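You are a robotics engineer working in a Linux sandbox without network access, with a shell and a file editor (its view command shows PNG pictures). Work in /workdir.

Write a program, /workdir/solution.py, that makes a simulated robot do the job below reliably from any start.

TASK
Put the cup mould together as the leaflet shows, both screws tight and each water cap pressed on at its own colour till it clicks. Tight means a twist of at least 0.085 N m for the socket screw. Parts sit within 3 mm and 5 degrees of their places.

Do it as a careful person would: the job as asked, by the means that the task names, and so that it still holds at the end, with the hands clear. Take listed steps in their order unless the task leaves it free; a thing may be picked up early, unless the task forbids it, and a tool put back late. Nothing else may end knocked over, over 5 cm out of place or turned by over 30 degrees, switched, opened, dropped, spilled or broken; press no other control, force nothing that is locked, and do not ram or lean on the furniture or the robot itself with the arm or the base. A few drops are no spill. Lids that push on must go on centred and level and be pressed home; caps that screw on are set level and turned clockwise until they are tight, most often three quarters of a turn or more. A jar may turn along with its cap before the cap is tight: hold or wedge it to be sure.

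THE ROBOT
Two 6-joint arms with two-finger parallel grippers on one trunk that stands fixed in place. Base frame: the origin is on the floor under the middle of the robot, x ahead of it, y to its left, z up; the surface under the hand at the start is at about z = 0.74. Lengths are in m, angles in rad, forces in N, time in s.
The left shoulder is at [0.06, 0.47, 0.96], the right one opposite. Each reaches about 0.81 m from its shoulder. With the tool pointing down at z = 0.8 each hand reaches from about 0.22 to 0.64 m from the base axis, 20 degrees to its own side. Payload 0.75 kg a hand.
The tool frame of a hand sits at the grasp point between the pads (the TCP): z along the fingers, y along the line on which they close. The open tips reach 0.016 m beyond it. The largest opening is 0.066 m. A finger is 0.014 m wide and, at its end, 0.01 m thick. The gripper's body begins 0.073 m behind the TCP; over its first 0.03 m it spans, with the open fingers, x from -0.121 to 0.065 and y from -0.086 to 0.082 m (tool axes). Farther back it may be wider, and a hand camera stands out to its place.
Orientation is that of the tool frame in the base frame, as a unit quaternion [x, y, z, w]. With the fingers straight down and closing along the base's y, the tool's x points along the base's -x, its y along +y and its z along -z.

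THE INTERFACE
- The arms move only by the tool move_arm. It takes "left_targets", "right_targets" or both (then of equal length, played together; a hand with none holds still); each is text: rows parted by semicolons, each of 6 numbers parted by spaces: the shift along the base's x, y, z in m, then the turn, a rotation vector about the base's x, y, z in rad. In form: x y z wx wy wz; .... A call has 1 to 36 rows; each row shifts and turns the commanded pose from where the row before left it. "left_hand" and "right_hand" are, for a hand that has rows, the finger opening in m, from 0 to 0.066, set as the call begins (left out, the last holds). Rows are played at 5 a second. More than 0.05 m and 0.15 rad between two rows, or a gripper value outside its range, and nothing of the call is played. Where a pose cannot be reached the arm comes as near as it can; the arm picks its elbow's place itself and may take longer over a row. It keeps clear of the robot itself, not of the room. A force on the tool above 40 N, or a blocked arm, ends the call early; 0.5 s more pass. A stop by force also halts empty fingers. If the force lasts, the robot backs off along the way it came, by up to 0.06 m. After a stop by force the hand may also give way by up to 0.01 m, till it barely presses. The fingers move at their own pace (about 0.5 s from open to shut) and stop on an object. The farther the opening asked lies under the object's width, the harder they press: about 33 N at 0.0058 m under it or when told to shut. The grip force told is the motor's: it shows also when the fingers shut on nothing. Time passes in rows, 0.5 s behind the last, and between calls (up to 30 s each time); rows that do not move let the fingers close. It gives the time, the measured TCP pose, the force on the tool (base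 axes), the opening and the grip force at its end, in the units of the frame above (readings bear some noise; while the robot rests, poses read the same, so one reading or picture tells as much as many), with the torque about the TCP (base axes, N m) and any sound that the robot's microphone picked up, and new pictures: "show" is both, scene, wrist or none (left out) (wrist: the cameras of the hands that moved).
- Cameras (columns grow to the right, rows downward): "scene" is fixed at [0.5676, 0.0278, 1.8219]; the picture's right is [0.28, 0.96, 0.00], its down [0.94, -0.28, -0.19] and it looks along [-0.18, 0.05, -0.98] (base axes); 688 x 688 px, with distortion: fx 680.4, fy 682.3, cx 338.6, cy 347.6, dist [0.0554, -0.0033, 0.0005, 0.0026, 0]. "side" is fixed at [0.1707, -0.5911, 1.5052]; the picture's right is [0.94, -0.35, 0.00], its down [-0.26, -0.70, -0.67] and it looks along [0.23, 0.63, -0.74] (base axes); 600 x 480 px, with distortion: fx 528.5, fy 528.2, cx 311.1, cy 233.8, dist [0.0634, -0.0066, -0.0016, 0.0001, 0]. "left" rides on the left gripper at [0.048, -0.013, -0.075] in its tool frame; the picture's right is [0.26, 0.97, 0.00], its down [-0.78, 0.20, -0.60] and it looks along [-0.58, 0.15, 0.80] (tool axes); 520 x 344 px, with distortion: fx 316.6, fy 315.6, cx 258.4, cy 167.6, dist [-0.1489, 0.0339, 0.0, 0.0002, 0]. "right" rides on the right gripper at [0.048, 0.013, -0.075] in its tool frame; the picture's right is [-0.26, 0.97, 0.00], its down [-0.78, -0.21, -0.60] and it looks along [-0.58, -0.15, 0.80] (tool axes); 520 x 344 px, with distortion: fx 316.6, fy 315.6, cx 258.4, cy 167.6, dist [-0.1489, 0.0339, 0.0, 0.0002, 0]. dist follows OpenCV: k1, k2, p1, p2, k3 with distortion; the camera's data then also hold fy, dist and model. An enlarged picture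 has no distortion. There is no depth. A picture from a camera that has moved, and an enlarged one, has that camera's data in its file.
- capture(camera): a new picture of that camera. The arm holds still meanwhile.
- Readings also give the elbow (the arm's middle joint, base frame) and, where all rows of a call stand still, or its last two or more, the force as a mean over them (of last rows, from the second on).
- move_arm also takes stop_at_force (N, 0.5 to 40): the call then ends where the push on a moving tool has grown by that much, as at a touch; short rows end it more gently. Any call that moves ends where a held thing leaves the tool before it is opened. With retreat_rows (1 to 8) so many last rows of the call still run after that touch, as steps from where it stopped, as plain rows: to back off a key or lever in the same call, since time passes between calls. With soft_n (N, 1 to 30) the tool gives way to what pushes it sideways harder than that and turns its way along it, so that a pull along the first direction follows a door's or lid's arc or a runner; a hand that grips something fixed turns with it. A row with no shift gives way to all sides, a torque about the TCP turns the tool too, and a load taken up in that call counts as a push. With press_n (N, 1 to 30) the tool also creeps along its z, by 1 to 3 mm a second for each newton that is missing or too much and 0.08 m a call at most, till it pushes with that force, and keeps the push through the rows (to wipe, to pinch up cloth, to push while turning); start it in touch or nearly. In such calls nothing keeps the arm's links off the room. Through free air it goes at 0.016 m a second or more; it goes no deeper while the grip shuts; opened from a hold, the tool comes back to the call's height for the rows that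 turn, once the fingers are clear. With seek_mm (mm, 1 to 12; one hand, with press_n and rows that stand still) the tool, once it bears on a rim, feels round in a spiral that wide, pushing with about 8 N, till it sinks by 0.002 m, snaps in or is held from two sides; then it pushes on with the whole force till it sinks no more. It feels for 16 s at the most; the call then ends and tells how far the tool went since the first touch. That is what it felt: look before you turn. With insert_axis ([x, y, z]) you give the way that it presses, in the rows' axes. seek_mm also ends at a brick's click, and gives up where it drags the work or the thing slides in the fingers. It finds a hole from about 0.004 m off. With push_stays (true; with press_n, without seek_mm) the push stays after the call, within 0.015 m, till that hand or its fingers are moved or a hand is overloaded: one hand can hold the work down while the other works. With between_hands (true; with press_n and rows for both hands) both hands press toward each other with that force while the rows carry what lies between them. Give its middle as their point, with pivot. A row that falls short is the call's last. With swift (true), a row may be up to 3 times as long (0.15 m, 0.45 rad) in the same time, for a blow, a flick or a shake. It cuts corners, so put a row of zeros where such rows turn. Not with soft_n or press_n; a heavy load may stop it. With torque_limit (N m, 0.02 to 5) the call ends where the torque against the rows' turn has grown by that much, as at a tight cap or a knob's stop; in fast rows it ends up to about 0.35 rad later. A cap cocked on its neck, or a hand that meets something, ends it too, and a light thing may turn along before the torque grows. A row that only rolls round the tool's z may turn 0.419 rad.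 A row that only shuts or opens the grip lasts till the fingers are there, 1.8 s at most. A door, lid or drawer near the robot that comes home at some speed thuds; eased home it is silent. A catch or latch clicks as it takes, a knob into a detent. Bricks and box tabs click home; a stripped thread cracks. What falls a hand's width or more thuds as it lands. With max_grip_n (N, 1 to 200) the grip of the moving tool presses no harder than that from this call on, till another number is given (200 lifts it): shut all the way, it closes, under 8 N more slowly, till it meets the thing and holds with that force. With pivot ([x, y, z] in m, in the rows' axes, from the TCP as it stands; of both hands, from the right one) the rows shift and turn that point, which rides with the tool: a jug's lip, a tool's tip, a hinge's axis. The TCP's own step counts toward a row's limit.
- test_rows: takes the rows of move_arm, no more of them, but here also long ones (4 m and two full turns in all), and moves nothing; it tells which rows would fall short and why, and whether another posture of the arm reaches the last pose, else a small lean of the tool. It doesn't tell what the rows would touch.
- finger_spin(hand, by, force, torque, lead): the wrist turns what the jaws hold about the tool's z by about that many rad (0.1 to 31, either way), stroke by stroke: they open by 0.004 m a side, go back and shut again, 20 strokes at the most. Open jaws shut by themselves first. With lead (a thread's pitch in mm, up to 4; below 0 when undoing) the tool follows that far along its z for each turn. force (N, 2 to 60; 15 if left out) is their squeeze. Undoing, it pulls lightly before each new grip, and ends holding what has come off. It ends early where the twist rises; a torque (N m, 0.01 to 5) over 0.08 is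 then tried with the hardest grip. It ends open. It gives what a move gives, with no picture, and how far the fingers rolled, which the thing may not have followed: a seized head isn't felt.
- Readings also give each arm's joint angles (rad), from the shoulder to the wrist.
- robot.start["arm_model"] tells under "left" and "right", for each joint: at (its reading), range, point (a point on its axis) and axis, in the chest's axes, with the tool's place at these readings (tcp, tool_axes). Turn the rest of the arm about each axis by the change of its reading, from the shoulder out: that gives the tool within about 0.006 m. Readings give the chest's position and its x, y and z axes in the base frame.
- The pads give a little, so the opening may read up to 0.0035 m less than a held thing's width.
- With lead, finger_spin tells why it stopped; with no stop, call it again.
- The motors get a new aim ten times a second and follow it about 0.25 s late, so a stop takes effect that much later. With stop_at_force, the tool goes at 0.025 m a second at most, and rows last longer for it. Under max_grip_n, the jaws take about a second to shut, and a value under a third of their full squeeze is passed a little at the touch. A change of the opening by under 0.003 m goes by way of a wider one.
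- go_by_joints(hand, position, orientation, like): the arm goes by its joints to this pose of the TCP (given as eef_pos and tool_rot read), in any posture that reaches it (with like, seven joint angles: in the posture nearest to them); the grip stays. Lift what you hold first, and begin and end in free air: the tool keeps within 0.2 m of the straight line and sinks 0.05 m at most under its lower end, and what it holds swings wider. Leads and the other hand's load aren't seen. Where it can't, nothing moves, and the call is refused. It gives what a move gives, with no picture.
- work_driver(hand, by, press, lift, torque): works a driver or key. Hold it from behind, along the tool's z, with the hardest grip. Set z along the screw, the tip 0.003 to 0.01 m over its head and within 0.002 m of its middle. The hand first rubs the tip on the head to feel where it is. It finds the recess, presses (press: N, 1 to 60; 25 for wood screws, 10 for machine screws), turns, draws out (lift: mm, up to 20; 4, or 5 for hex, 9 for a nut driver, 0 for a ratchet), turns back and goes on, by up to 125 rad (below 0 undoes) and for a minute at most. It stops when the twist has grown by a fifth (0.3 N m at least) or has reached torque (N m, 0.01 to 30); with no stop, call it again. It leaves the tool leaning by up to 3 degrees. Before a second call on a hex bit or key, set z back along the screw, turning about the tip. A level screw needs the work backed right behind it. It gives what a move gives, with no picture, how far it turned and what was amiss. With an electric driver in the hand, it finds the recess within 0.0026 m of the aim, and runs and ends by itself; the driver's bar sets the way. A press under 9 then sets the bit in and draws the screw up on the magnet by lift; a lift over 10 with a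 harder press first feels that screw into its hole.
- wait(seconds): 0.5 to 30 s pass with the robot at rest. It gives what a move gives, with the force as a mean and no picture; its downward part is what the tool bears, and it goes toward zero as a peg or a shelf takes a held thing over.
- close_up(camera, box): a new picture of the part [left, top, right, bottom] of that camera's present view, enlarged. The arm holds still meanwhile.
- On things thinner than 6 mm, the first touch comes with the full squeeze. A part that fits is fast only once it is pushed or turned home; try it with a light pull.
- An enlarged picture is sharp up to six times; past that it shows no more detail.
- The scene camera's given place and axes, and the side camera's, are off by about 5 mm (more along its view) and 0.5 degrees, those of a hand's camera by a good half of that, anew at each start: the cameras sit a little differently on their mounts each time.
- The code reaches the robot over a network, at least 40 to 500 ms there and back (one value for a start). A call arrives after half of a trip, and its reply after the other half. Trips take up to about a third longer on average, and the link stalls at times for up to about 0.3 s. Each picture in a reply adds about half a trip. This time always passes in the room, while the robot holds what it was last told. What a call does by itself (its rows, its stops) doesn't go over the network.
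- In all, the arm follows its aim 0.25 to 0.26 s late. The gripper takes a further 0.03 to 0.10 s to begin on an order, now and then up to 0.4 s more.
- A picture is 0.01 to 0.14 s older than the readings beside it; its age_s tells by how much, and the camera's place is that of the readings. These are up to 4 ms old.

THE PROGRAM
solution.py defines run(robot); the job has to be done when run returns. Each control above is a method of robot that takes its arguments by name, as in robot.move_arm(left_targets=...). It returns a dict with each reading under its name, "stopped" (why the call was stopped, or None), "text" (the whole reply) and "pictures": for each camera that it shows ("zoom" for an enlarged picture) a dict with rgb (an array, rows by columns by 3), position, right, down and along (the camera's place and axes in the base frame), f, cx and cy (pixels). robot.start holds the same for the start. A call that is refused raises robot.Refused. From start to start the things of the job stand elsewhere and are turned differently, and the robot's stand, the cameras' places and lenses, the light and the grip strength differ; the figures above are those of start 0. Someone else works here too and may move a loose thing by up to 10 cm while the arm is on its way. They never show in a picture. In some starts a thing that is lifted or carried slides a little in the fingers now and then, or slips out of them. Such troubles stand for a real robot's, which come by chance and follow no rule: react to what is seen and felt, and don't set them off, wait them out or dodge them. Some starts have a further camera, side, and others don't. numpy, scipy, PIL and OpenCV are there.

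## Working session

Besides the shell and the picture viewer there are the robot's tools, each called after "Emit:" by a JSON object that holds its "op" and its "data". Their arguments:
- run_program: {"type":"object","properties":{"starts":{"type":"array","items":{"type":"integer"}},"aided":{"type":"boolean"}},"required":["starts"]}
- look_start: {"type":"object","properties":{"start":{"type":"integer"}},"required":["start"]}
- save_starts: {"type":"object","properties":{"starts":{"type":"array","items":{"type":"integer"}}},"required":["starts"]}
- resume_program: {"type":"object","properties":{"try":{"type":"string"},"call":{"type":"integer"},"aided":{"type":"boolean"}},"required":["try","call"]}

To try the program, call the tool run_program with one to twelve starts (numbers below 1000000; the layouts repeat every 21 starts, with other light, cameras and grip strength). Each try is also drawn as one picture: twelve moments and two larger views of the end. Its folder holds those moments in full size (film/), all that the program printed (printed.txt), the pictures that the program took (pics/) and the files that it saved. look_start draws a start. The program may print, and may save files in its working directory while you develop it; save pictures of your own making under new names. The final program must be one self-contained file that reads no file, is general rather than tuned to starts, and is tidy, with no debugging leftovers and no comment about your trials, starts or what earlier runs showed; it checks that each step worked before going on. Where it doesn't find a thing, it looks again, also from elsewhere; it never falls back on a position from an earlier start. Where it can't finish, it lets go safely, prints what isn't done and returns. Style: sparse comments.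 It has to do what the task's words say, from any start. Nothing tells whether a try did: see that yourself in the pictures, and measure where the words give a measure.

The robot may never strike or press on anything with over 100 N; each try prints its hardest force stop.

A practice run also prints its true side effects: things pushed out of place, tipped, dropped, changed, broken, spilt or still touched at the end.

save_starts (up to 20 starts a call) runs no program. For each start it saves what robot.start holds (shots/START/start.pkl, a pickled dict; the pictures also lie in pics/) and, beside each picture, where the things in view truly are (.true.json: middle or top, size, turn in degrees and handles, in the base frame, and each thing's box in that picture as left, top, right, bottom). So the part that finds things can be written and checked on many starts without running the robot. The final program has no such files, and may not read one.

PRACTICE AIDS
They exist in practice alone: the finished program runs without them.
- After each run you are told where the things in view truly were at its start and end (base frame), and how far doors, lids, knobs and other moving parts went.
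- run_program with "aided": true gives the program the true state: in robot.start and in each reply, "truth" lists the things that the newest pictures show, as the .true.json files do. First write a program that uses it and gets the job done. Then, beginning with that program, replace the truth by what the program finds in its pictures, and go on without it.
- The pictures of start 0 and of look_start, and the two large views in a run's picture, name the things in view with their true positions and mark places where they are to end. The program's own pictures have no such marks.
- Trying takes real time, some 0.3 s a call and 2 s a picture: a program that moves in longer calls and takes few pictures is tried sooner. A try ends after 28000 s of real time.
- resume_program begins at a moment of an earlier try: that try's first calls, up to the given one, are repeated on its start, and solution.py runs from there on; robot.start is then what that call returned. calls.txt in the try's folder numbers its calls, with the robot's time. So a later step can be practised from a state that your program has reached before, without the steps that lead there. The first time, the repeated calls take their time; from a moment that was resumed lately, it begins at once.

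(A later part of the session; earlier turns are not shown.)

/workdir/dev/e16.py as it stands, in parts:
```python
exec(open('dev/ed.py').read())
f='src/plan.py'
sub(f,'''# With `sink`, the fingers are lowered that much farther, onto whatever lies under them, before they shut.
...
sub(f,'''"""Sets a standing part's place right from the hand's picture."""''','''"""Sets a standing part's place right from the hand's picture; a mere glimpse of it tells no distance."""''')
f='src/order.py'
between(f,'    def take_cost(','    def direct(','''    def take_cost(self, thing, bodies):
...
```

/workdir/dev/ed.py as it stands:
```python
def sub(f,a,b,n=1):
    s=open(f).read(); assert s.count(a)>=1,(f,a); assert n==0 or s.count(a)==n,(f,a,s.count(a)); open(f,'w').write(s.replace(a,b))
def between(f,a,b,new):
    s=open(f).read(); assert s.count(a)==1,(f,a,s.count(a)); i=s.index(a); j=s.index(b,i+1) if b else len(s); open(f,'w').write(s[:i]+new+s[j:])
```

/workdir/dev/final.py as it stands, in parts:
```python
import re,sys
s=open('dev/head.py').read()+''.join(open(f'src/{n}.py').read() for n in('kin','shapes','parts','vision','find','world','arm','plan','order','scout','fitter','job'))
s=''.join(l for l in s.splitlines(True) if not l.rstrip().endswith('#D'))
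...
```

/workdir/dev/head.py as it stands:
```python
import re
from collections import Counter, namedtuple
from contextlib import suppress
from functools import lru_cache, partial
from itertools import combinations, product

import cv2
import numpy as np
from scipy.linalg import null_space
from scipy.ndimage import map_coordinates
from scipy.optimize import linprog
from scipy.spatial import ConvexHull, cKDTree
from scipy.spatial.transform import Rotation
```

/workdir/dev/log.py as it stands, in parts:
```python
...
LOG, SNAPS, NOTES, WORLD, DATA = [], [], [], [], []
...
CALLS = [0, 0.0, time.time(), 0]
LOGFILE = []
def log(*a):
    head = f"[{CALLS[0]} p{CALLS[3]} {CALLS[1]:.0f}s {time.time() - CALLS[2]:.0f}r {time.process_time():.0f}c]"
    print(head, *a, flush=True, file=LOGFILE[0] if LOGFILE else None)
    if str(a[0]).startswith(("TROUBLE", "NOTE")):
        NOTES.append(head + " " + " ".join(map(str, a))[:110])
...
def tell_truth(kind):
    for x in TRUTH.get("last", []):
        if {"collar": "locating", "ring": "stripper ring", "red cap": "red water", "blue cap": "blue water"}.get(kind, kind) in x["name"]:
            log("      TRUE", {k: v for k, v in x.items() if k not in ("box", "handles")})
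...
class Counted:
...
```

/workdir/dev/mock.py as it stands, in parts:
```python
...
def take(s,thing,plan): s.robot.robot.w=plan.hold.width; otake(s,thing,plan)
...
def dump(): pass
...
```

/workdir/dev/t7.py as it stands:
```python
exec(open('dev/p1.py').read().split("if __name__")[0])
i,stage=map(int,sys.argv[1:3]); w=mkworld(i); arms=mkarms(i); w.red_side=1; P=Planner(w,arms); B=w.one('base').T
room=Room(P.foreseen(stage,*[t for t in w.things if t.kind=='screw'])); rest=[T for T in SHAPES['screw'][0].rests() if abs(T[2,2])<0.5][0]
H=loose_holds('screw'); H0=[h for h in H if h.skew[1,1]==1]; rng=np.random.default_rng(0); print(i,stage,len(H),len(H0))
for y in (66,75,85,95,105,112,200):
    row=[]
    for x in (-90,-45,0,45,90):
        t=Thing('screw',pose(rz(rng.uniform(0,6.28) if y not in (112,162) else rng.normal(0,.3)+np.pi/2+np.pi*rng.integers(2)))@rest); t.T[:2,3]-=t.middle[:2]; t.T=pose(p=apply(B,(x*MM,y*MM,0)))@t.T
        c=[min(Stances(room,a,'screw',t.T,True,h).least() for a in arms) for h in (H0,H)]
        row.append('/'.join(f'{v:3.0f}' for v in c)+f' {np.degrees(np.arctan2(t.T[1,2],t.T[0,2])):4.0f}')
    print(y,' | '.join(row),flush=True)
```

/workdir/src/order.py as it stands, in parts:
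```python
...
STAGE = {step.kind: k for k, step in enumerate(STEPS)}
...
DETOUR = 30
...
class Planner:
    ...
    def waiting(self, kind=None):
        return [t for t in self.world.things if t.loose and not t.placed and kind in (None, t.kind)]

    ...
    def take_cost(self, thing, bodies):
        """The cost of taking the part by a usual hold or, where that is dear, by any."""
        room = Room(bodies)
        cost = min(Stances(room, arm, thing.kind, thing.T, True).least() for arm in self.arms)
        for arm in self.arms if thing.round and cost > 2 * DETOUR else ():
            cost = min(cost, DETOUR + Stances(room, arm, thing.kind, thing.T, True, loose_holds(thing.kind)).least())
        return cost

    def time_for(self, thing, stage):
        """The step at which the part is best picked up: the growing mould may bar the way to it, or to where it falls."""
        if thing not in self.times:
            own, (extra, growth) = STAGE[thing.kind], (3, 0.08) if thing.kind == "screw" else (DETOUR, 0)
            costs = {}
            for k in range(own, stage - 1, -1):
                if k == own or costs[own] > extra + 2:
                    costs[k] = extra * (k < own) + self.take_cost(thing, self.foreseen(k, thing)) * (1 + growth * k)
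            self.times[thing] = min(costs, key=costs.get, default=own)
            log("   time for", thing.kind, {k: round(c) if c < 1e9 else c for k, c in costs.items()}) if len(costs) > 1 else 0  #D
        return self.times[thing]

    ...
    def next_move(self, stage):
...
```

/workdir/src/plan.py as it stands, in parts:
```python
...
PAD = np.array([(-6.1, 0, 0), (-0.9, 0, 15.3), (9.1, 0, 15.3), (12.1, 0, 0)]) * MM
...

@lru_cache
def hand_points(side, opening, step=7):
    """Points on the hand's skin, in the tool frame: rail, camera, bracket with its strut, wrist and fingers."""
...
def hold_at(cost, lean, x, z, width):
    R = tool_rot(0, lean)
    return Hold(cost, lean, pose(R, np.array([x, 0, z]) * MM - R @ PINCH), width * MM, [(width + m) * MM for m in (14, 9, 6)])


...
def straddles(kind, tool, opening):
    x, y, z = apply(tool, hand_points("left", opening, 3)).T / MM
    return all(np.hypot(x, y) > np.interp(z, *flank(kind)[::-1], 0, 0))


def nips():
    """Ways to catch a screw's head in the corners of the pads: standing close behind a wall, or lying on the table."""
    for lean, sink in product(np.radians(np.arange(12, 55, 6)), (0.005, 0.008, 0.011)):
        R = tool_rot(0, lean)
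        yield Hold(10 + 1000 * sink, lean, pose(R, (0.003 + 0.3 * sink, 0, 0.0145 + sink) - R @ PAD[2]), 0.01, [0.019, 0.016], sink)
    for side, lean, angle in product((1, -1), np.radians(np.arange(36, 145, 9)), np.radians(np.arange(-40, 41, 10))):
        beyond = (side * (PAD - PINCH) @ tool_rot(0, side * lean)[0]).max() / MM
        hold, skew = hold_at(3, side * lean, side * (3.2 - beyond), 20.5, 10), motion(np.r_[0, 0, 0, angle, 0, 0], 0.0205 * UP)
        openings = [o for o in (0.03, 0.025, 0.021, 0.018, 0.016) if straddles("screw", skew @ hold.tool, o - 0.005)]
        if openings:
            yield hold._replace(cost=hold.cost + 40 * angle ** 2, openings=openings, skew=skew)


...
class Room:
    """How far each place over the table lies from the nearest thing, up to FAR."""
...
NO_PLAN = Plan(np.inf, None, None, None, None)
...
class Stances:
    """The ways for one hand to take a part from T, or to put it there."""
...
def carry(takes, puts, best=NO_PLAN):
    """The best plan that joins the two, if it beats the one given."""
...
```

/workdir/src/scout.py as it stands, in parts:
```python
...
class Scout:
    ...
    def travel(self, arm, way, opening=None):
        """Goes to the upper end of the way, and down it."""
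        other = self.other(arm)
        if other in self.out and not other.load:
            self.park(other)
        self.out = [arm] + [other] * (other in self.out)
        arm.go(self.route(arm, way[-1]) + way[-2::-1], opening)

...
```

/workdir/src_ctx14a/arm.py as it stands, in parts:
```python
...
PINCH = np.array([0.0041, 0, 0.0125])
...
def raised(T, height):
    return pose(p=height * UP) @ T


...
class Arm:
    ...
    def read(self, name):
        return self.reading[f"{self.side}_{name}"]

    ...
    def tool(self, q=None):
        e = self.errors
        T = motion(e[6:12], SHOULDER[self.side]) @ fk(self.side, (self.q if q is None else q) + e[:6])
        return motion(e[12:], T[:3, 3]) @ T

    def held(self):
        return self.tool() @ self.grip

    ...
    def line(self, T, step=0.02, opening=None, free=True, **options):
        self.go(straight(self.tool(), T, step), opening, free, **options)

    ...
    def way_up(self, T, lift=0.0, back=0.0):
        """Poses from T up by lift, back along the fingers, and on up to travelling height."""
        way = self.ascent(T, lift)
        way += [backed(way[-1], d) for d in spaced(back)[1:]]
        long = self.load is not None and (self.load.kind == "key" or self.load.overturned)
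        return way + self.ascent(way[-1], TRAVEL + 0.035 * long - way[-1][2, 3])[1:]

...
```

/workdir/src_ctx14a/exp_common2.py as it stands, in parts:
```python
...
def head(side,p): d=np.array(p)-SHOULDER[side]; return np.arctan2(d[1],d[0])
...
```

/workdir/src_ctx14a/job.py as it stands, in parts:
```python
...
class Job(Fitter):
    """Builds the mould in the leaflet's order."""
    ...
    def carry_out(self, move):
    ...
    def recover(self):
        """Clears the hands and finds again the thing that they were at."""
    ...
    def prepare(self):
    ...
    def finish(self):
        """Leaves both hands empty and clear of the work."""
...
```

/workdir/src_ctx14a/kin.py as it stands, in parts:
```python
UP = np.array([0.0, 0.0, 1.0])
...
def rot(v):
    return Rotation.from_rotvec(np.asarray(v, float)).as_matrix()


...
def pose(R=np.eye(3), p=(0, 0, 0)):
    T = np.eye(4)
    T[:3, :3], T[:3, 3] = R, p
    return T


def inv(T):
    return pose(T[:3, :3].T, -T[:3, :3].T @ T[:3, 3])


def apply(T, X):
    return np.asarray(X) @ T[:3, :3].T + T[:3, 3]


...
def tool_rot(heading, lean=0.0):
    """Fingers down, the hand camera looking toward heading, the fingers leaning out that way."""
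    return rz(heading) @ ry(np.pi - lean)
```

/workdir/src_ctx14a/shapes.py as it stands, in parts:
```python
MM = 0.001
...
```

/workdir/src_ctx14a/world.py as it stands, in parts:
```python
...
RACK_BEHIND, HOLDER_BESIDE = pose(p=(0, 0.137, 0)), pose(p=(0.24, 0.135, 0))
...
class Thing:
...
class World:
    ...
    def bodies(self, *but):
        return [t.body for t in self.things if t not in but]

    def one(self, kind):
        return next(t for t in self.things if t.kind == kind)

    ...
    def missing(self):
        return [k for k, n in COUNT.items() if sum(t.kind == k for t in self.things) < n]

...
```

```bash
cd /workdir; export OMP_NUM_THREADS=1 OPENBLAS_NUM_THREADS=1; cat > dev/e17.py <<'E'
exec(open('dev/ed.py').read())
f='src/plan.py'
between(f,'    for side, lean, angle in product((1, -1)','@lru_cache\ndef loose_holds','''    for side, lean, angle in product((1, -1), np.radians(np.arange(36, 145, 9)), np.radians(np.arange(-84, 85, 12))):
        beyond = (side * (PAD - PINCH) @ tool_rot(0, side * lean)[0]).max() / MM
        hold = hold_at(3 + 40 * angle ** 2, side * lean, side * (3.2 - beyond), 20.5, 10)
        skew = pose(rot((angle, 0, 0)), (20.5 - 8.5 * np.sin(angle) ** 4) * MM * UP) @ pose(p=-20.5 * MM * UP)
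        openings = [o for o in np.arange(0.04, 0.015, -0.004) if straddles("screw", skew @ hold.tool, o - 0.005)][-2:]
        if openings:
            yield hold._replace(openings=openings, skew=skew)


''')
sub('dev/head.py','lru_cache, partial','lru_cache')
E
python3 dev/e17.py; time (timeout 280 python3 dev/t7.py 16 0 > my/a.txt 2>&1 &  timeout 280 python3 dev/t7.py 16 7 > my/b.txt 2>&1; wait); cat my/a.txt my/b.txt
```

```text
16 0 581 217
66  41/ 41 -131 | inf/ 92   97 | inf/ 10   15 |   7/  7    6 | inf/inf  -67
75   3/  3  -32 | inf/ 25 -142 | inf/ 81  -98 | inf/ 39 -164 |   6/  6  -24
85   3/  3  -66 |   4/  4    1 |   4/  4  -51 |   5/  5   12 |   4/  4  -97
95  12/ 12   63 |   6/  6  -49 |  28/  6 -165 | inf/  9  108 | inf/  7  152
105  11/  7   10 | inf/ 33   45 |   5/  5 -119 |   4/  4 -127 |   4/  4 -139
112 inf/ 97   92 | inf/ 56 -106 | inf/inf  -98 | inf/ 44 -107 | inf/100  -94
200 inf/inf -100 | inf/inf -171 | inf/inf  112 | inf/inf  175 | inf/inf  -40
16 7 581 217
66  41/ 41 -131 | inf/ 92   97 | inf/inf   15 | inf/inf    6 | inf/inf  -67
75   5/  5  -32 | inf/ 36 -142 | inf/inf  -98 | inf/inf -164 | inf/ 73  -24
85   5/  5  -66 |   7/  7    1 | inf/inf  -51 | inf/inf   12 |   4/  4  -97
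95   8/  8   63 |  20/ 20  -49 | inf/inf -165 | inf/inf  108 | inf/ 24  152
105 inf/ 28   10 | inf/inf   45 | inf/inf -119 | inf/inf -127 | inf/  7 -139
112 inf/ 96   92 | inf/inf -106 | inf/inf  -98 | inf/inf -107 | inf/100  -94
200 inf/ 39 -100 | inf/ 24 -171 | inf/inf  112 | inf/inf  175 | inf/inf  -40
real	0m18.171s
user	0m34.376s
sys	0m0.591s
```

```bash
cd /workdir; cat dev/x_drop.py | head -90; cat dev/x_full.py; cat dev/build.py
```

```text
IDS = {0: [np.float64(0.5676), np.float64(0.0278), np.float64(1.8219)], 1: [np.float64(0.5506), np.float64(0.1097), np.float64(1.7809)], 2: [np.float64(0.0373), np.float64(-0.1479), np.float64(1.7948)], 3: [np.float64(0.7737), np.float64(-0.4568), np.float64(1.6075)], 4: [np.float64(0.0651), np.float64(-0.0329), np.float64(2.1362)], 5: [np.float64(0.0011), np.float64(0.0978), np.float64(2.1664)], 6: [np.float64(0.7487), np.float64(-0.0826), np.float64(1.7522)], 7: [np.float64(-0.205), np.float64(0.1316), np.float64(2.1255)], 8: [np.float64(0.3426), np.float64(0.0292), np.float64(1.791)], 9: [np.float64(0.7017), np.float64(0.0123), np.float64(2.1526)], 10: [np.float64(0.2757), np.float64(0.124), np.float64(1.7927)], 11: [np.float64(0.4645), np.float64(0.2686), np.float64(1.8202)], 12: [np.float64(0.0921), np.float64(-0.7109), np.float64(1.4083)], 13: [np.float64(0.3222), np.float64(0.2844), np.float64(1.8522)], 14: [np.float64(0.0939), np.float64(0.0793), np.float64(1.7722)], 15: [np.float64(0.0293), np.float64(0.0844), np.float64(1.7797)], 16: [np.float64(0.1698), np.float64(0.1697), np.float64(1.8335)], 17: [np.float64(0.0727), np.float64(-0.0189), np.float64(1.7979)], 18: [np.float64(0.3312), np.float64(-0.1533), np.float64(1.7292)], 19: [np.float64(0.6035), np.float64(-0.1176), np.float64(1.8496)]}
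EXPERIMENTS = {0: ["screw", "core", "insert", "bush", "pillar", "blue cap", "screw"], 2: ["insert", "screw", "pillar", "blue cap", "core", "bush"],
               3: ["core", "pillar", "bush", "screw", "insert", "red cap"], 10: ["pillar", "bush", "screw", "core", "red cap", "insert"],
               14: ["bush", "blue cap", "insert", "screw", "pillar", "core"]}


def drop(job, kind):
    planner, world = job.planner, job.world
    thing = min((t for t in planner.waiting(kind) if not t.fallen), key=lambda t: planner.take_cost(t, world.bodies(t)))
    plan = planner.direct(thing, planner.goals(kind)[0], world.bodies(thing))[0]
    if plan.cost > 40:
        plan = planner.aside(thing).plan
    arm, was = plan.arm, Thing(kind, thing.T)
    job.wanted, job.was = thing, was
    job.take(thing, plan)
    tool = raised(was.T, 0.045 if kind == "pillar" else 0.035) @ inv(arm.grip)
    sign = 1 if np.random.default_rng(CALLS[0]).random() < 0.5 else -1
    tilted = [motion(np.r_[0, 0, 0, s * 0.4 * tool[:3, 0]], apply(tool, PINCH)) @ tool for s in (sign, -sign)]
    tool = next((T for T in tilted if arm.reaches(T) and job.clearance(arm, [T]) > 0.004), tool)
    arm.line(tool, 0.015)
    thing.T, arm.load = arm.held(), None
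    arm.set_fingers(0.066)
    arm.retreat = (0.02, 0)
    log("NOTE dropped", kind, was.T[:3, 3])


def stand_up(job, kind):
    planner, world = job.planner, job.world
    for attempt in range(4):
        try:
            job.recover()
            if kind in world.missing():
                raise Trouble("not found")
            while fallen := [t for t in planner.waiting(kind) if t.fallen]:
                thing, goal = fallen[0], planner.goals(kind)[0]
                plan, cost = planner.direct(thing, goal, world.bodies(thing))
                log("direct", round(plan.cost, 1), round(cost, 1))
                move = None
                if cost > 2 * DETOUR and thing not in planner.laid:
                    planner.laid.append(thing)
                    move = planner.lay_anew(thing)
                    log("turn round", move and round(move.plan.cost, 1))
                move = move or planner.detour(thing, goal)
                if not move:
                    log("NOTE no way", kind)
                    return
                job.carry_out(move)
                tell_truth(kind)
            log("NOTE stands", kind, attempt)
            return
        except Trouble as trouble:
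            log("TROUBLE", trouble)
            tell_truth(kind)
            if str(trouble) == "not found":
                break
    job.free_hands()
    job.wanted = None
    COUNT[kind] = sum(t.kind == kind for t in world.things)


def run(robot):
    LOGFILE.append(open("log.txt", "w"))
    robot = Counted(robot)
    start = min(IDS, key=lambda i: np.linalg.norm(np.subtract(IDS[i], robot.start["pictures"]["scene"]["position"])))
    try:
        job = Job(robot)
        WORLD.append(job.world)
        if start in EXPERIMENTS:
            job.prepare()
            for kind in EXPERIMENTS[start]:
                if time.time() - CALLS[2] < 3300:
                    try:
                        drop(job, kind)
                    except (Trouble, ValueError, AttributeError) as trouble:
                        log("TROUBLE", trouble)
                    stand_up(job, kind)
                    dump()
        else:
            job.work()
    except Exception:
        traceback.print_exc(file=LOGFILE[0])
        NOTES.append(traceback.format_exc()[-300:])
    import resource; log("NOTE end", resource.getrusage(resource.RUSAGE_SELF).ru_maxrss // 1024)
    dump()
    LOGFILE[0].close()
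    print("\n".join(NOTES[-10:]))


def strip_test(job):
    screw = job.seated[-1]
    for k in range(4):
        screw.twisted = -0.3
        job.tighten(screw)
        job.read_socket(screw)
        dump()
    job.return_key()


def run(robot):
    LOGFILE.append(open("log.txt", "w"))
    robot = Counted(robot)
    try:
        job = Job(robot)
        WORLD.append(job.world)
        job.work()
        dump()
        if job.world.one("base").T[1, 3] < -0.1 and len(job.seated) == 2:
            log("NOTE strip test")
            strip_test(job)
    except Exception:
        traceback.print_exc(file=LOGFILE[0])
        NOTES.append(traceback.format_exc()[-300:])
    log("NOTE end")
    dump()
    LOGFILE[0].close()
    print("\n".join(NOTES[-14:]))
import sys
main=sys.argv[1] if len(sys.argv)>1 else 'dev/main.py'
files=['dev/head.py']+[f'src/{n}.py' for n in('kin','shapes','parts','vision','find','world')]+['dev/log.py']+[f'src/{n}.py' for n in('arm','plan','order','scout','fitter','job')]+[main]
s=''.join(open(f).read() for f in files)
open('solution.py','w').write(s); compile(s,'solution.py','exec')
```

```bash
cd /workdir; export OMP_NUM_THREADS=1 OPENBLAS_NUM_THREADS=1; cat > dev/e17.py <<'E'
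exec(open('dev/ed.py').read())
f='src/order.py'
sub(f,'''            own, (extra, growth) = STAGE[thing.kind], (3, 0.08) if thing.kind == "screw" else (DETOUR, 0)
            costs = {}
''','''            x, y, _ = apply(inv(self.world.one("base").T), thing.middle)
            hemmed_in = abs(x) < 0.085 and 0 < y < RACK_BEHIND[1, 3]
            extra, growth = (3, 0.4 if hemmed_in else 0.08) if thing.kind == "screw" else (DETOUR, 0)
            own, costs = STAGE[thing.kind], {}
''')
E
python3 dev/e17.py; cat > dev/x_early.py <<'E'


def early(job, troubled=False):
    for n in range(7):
        try:
            if troubled:
                job.recover()
                for t in job.planner.waiting("screw"):
                    if t.fallen:
                        job.planner.times[t] = 0
            troubled = False
            move = job.next_move(0)
            if move.final:
                log("NOTE early done", [(t.T[:3, 3].round(3), t.fallen) for t in job.planner.waiting("screw")])
                return
            h = move.plan.hold
            log("NOTE move", move.thing.kind, move.thing.fallen, "lean", round(np.degrees(h.lean)), "cost", round(h.cost), round(move.plan.take.cost), "sink", h.sink, "w", round(h.width * 1e3), "skew", round(np.degrees(np.arctan2(h.skew[2, 1], h.skew[1, 1]))), "open", round(move.plan.take.opening * 1e3))
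            job.carry_out(move)
            tell_truth("screw")
        except Trouble as trouble:
            log("TROUBLE", trouble)
            tell_truth("screw")
            troubled = True
        if time.time() - CALLS[2] > 900:
            break


def drop(job, rng):
    planner, world = job.planner, job.world
    thing = min((t for t in planner.waiting("screw") if not t.fallen), key=lambda t: planner.take_cost(t, world.bodies(t)))
    room, plan = Room(world.bodies(thing)), NO_PLAN
    while plan.cost > 40:
        spot = world.one("base").T @ pose(p=(rng.uniform(-0.1, 0.1), rng.uniform(0.075, 0.108), 0.018))
        for arm in job.arms:
            plan = carry(Stances(room, arm, "screw", thing.T, True), Stances(room, arm, "screw", spot, False), plan)
    arm = plan.arm
    job.wanted, job.was = thing, Thing("screw", raised(spot, -0.018))
    job.take(thing, plan)
    job.travel(arm, arm.way_up(raised(spot, 0.012) @ plan.put.turn @ inv(arm.grip)))
    thing.T, arm.load = arm.held(), None
    arm.line(pose(p=(0, rng.choice([-0.012, 0.012]), 0.005)) @ arm.tool(), 0.003, opening=0.03)
    arm.retreat = (0.02, 0)
    log("NOTE dropped", spot[:3, 3])


def run(robot):
    LOGFILE.append(open("log.txt", "w"))
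    robot = Counted(robot)
    try:
        job = Job(robot)
        WORLD.append(job.world)
        job.prepare()
        early(job)
        rng = np.random.default_rng(CALLS[0] + int(1e4 * abs(robot.start["pictures"]["scene"]["position"][0])))
        while time.time() - CALLS[2] < 650 and not job.world.missing() and not any(t.fallen for t in job.planner.waiting("screw")):
            drop(job, rng)
            early(job, True)
        job.finish()
    except Exception:
        traceback.print_exc(file=LOGFILE[0])
        NOTES.append(traceback.format_exc()[-300:])
    log("NOTE end")
    dump()
    LOGFILE[0].close()
    print("\n".join(NOTES[-3:]))
E
python3 dev/build.py dev/x_early.py; timeout 300 python3 dev/mock.py 16 2>&1 | tail -5 | cut -c1-200; grep "screw left\|screw right\|time for" my/mock.txt | cut -c1-250
```

```text
[667 p177 1296s 39r 39c] NOTE twist 0.3 48.0
[698 p186 1358s 40r 41c] NOTE pecks key screw 1
[709 p186 1381s 40r 41c] NOTE twist 0.3 48.0
[737 p195 1435s 41r 42c] NOTE pecks key holder 1
[864, 1667.8000000000036, 1797909238.255918, 230]
[25 p10 71s 7r 8c]    time for screw {7: 90, 6: 89, 5: 84, 4: 80, 3: 75, 2: 70, 1: 66, 0: 61}
[25 p10 71s 8r 9c] screw left 42.0 [(np.float64(3.4), np.float64(3.13), 0.019, 0.055, 0.036, 0.0), (np.float64(1.5), np.float64(0.79), 0.019, 0.055, 0.025, 0.0)] [0.618 0.022 0.74 ] [0.52 0.38 0.74] False
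[49 p16 120s 10r 10c]    time for screw {7: 10, 6: 9, 5: 9, 4: 7, 3: 6, 2: 6, 1: 5, 0: 5}
[49 p16 120s 10r 11c] screw left 22.0 [(np.float64(0.4), np.float64(2.86), 0.024, 0.055, 0.036, 0.0), (np.float64(0.3), np.float64(0.13), 0.024, 0.055, 0.025, 0.0)] [0.553 0.037 0.74 ] [0.54 0.3  0.74] False
[383 p110 681s 28r 29c] screw left 0.0 [(np.float64(0.0), np.float64(-0.91), 0.024, 0.055, 0.025, 0.0), (np.float64(1.5), np.float64(0.79), 0.024, 0.055, 0.025, 0.0)] [0.5196 0.38   0.74  ] [0.443 0.087 0.81 ] True
[419 p123 758s 31r 31c] screw left 22.0 [(np.float64(0.3), np.float64(-0.92), 0.024, 0.055, 0.025, 0.0), (np.float64(1.9), np.float64(0.65), 0.024, 0.055, 0.025, 0.0)] [0.54   0.2999 0.74  ] [ 0.477 -0.027  0.81 ] True
```

```bash
cd /workdir; ls; ls dev src 2>/dev/null; wc -l src/*.py solution.py; cat dev/x_early.py; cat dev/build.py
```

```text
dev
my
pics
runs
shots
solution.py
src
src_ctx10
src_ctx11a
src_ctx12a
src_ctx14a
src_ctx4
src_ctx5
src_ctx6
src_ctx7
src_ctx8
src_ctx9
start0
dev:
L
T
a1.py
a2.py
a3.py
a4.py
a5.py
a6.py
b1.py
b2.py
b3.py
b4.py
build.py
dl.py
e1.py
e13.py
e14.py
e15.py
e16.py
e17.py
ed.py
f1.py
final.py
g1.py
g2.py
g3.py
g4.py
g5.py
g6.py
g7.py
geo.py
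h1.py
h10.py
h11.py
h2.py
h3.py
h4.py
h5.py
h6.py
h7.py
h8.py
h9.py
head.py
k1.py
k2.py
k3.py
k4.py
k5.py
k6.py
k7.py
k8.py
kin0.py
l1.py
l2.py
l3.py
l4.py
log.py
m1.py
m2.py
m3.py
m4.py
m5.py
m6.py
m7.py
main.py
meas.py
memwatch.sh
mock.py
mock2.py
p1.py
p10.py
p2.py
p3.py
p4.py
p5.py
p6.py
p7.py
p8.py
p9.py
plot.py
q1.py
q2.py
q3.py
q4.py
s1.py
s10.py
s11.py
s12.py
s13.py
s2.py
s3.py
s4.py
s5.py
s6.py
s7.py
s8.py
s9.py
sheet.py
sn.py
t.py
t2.py
t3.py
t4.py
t5.py
t6.py
t7.py
top.py
v20.py
x1.py
x2.py
x3.py
x4.py
x_body.py
x_drop.py
x_early.py
x_flip.py
x_full.py
x_ik.py
x_ik2.py
x_ik3.py
x_key1.py
x_nip.py
x_slip.py
x_tight.py
y1.py
y2.py
z1.py
z2.py
z3.py
z4.py
z5.py
z6.py
z7.py

src:
arm.py
exp_common.py
exp_common2.py
find.py
fitter.py
job.py
kin.py
order.py
parts.py
plan.py
scout.py
shapes.py
vision.py
world.py
   381 src/arm.py
    31 src/exp_common.py
    33 src/exp_common2.py
   213 src/find.py
   253 src/fitter.py
   297 src/job.py
    98 src/kin.py
   252 src/order.py
    52 src/parts.py
   330 src/plan.py
   251 src/scout.py
   178 src/shapes.py
   200 src/vision.py
   404 src/world.py
  3037 solution.py
  6010 total


def early(job, troubled=False):
    for n in range(7):
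        try:
            if troubled:
                job.recover()
                for t in job.planner.waiting("screw"):
                    if t.fallen:
                        job.planner.times[t] = 0
            troubled = False
            move = job.next_move(0)
            if move.final:
                log("NOTE early done", [(t.T[:3, 3].round(3), t.fallen) for t in job.planner.waiting("screw")])
                return
            h = move.plan.hold
            log("NOTE move", move.thing.kind, move.thing.fallen, "lean", round(np.degrees(h.lean)), "cost", round(h.cost), round(move.plan.take.cost), "sink", h.sink, "w", round(h.width * 1e3), "skew", round(np.degrees(np.arctan2(h.skew[2, 1], h.skew[1, 1]))), "open", round(move.plan.take.opening * 1e3))
            job.carry_out(move)
            tell_truth("screw")
        except Trouble as trouble:
            log("TROUBLE", trouble)
            tell_truth("screw")
            troubled = True
        if time.time() - CALLS[2] > 900:
            break


def drop(job, rng):
    planner, world = job.planner, job.world
    thing = min((t for t in planner.waiting("screw") if not t.fallen), key=lambda t: planner.take_cost(t, world.bodies(t)))
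    room, plan = Room(world.bodies(thing)), NO_PLAN
    while plan.cost > 40:
        spot = world.one("base").T @ pose(p=(rng.uniform(-0.1, 0.1), rng.uniform(0.075, 0.108), 0.018))
        for arm in job.arms:
            plan = carry(Stances(room, arm, "screw", thing.T, True), Stances(room, arm, "screw", spot, False), plan)
    arm = plan.arm
    job.wanted, job.was = thing, Thing("screw", raised(spot, -0.018))
    job.take(thing, plan)
    job.travel(arm, arm.way_up(raised(spot, 0.012) @ plan.put.turn @ inv(arm.grip)))
    thing.T, arm.load = arm.held(), None
    arm.line(pose(p=(0, rng.choice([-0.012, 0.012]), 0.005)) @ arm.tool(), 0.003, opening=0.03)
    arm.retreat = (0.02, 0)
    log("NOTE dropped", spot[:3, 3])


def run(robot):
    LOGFILE.append(open("log.txt", "w"))
    robot = Counted(robot)
    try:
        job = Job(robot)
        WORLD.append(job.world)
        job.prepare()
        early(job)
        rng = np.random.default_rng(CALLS[0] + int(1e4 * abs(robot.start["pictures"]["scene"]["position"][0])))
        while time.time() - CALLS[2] < 650 and not job.world.missing() and not any(t.fallen for t in job.planner.waiting("screw")):
            drop(job, rng)
            early(job, True)
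        job.finish()
    except Exception:
        traceback.print_exc(file=LOGFILE[0])
        NOTES.append(traceback.format_exc()[-300:])
    log("NOTE end")
    dump()
    LOGFILE[0].close()
    print("\n".join(NOTES[-3:]))
import sys
main=sys.argv[1] if len(sys.argv)>1 else 'dev/main.py'
files=['dev/head.py']+[f'src/{n}.py' for n in('kin','shapes','parts','vision','find','world')]+['dev/log.py']+[f'src/{n}.py' for n in('arm','plan','order','scout','fitter','job')]+[main]
s=''.join(open(f).read() for f in files)
open('solution.py','w').write(s); compile(s,'solution.py','exec')
```

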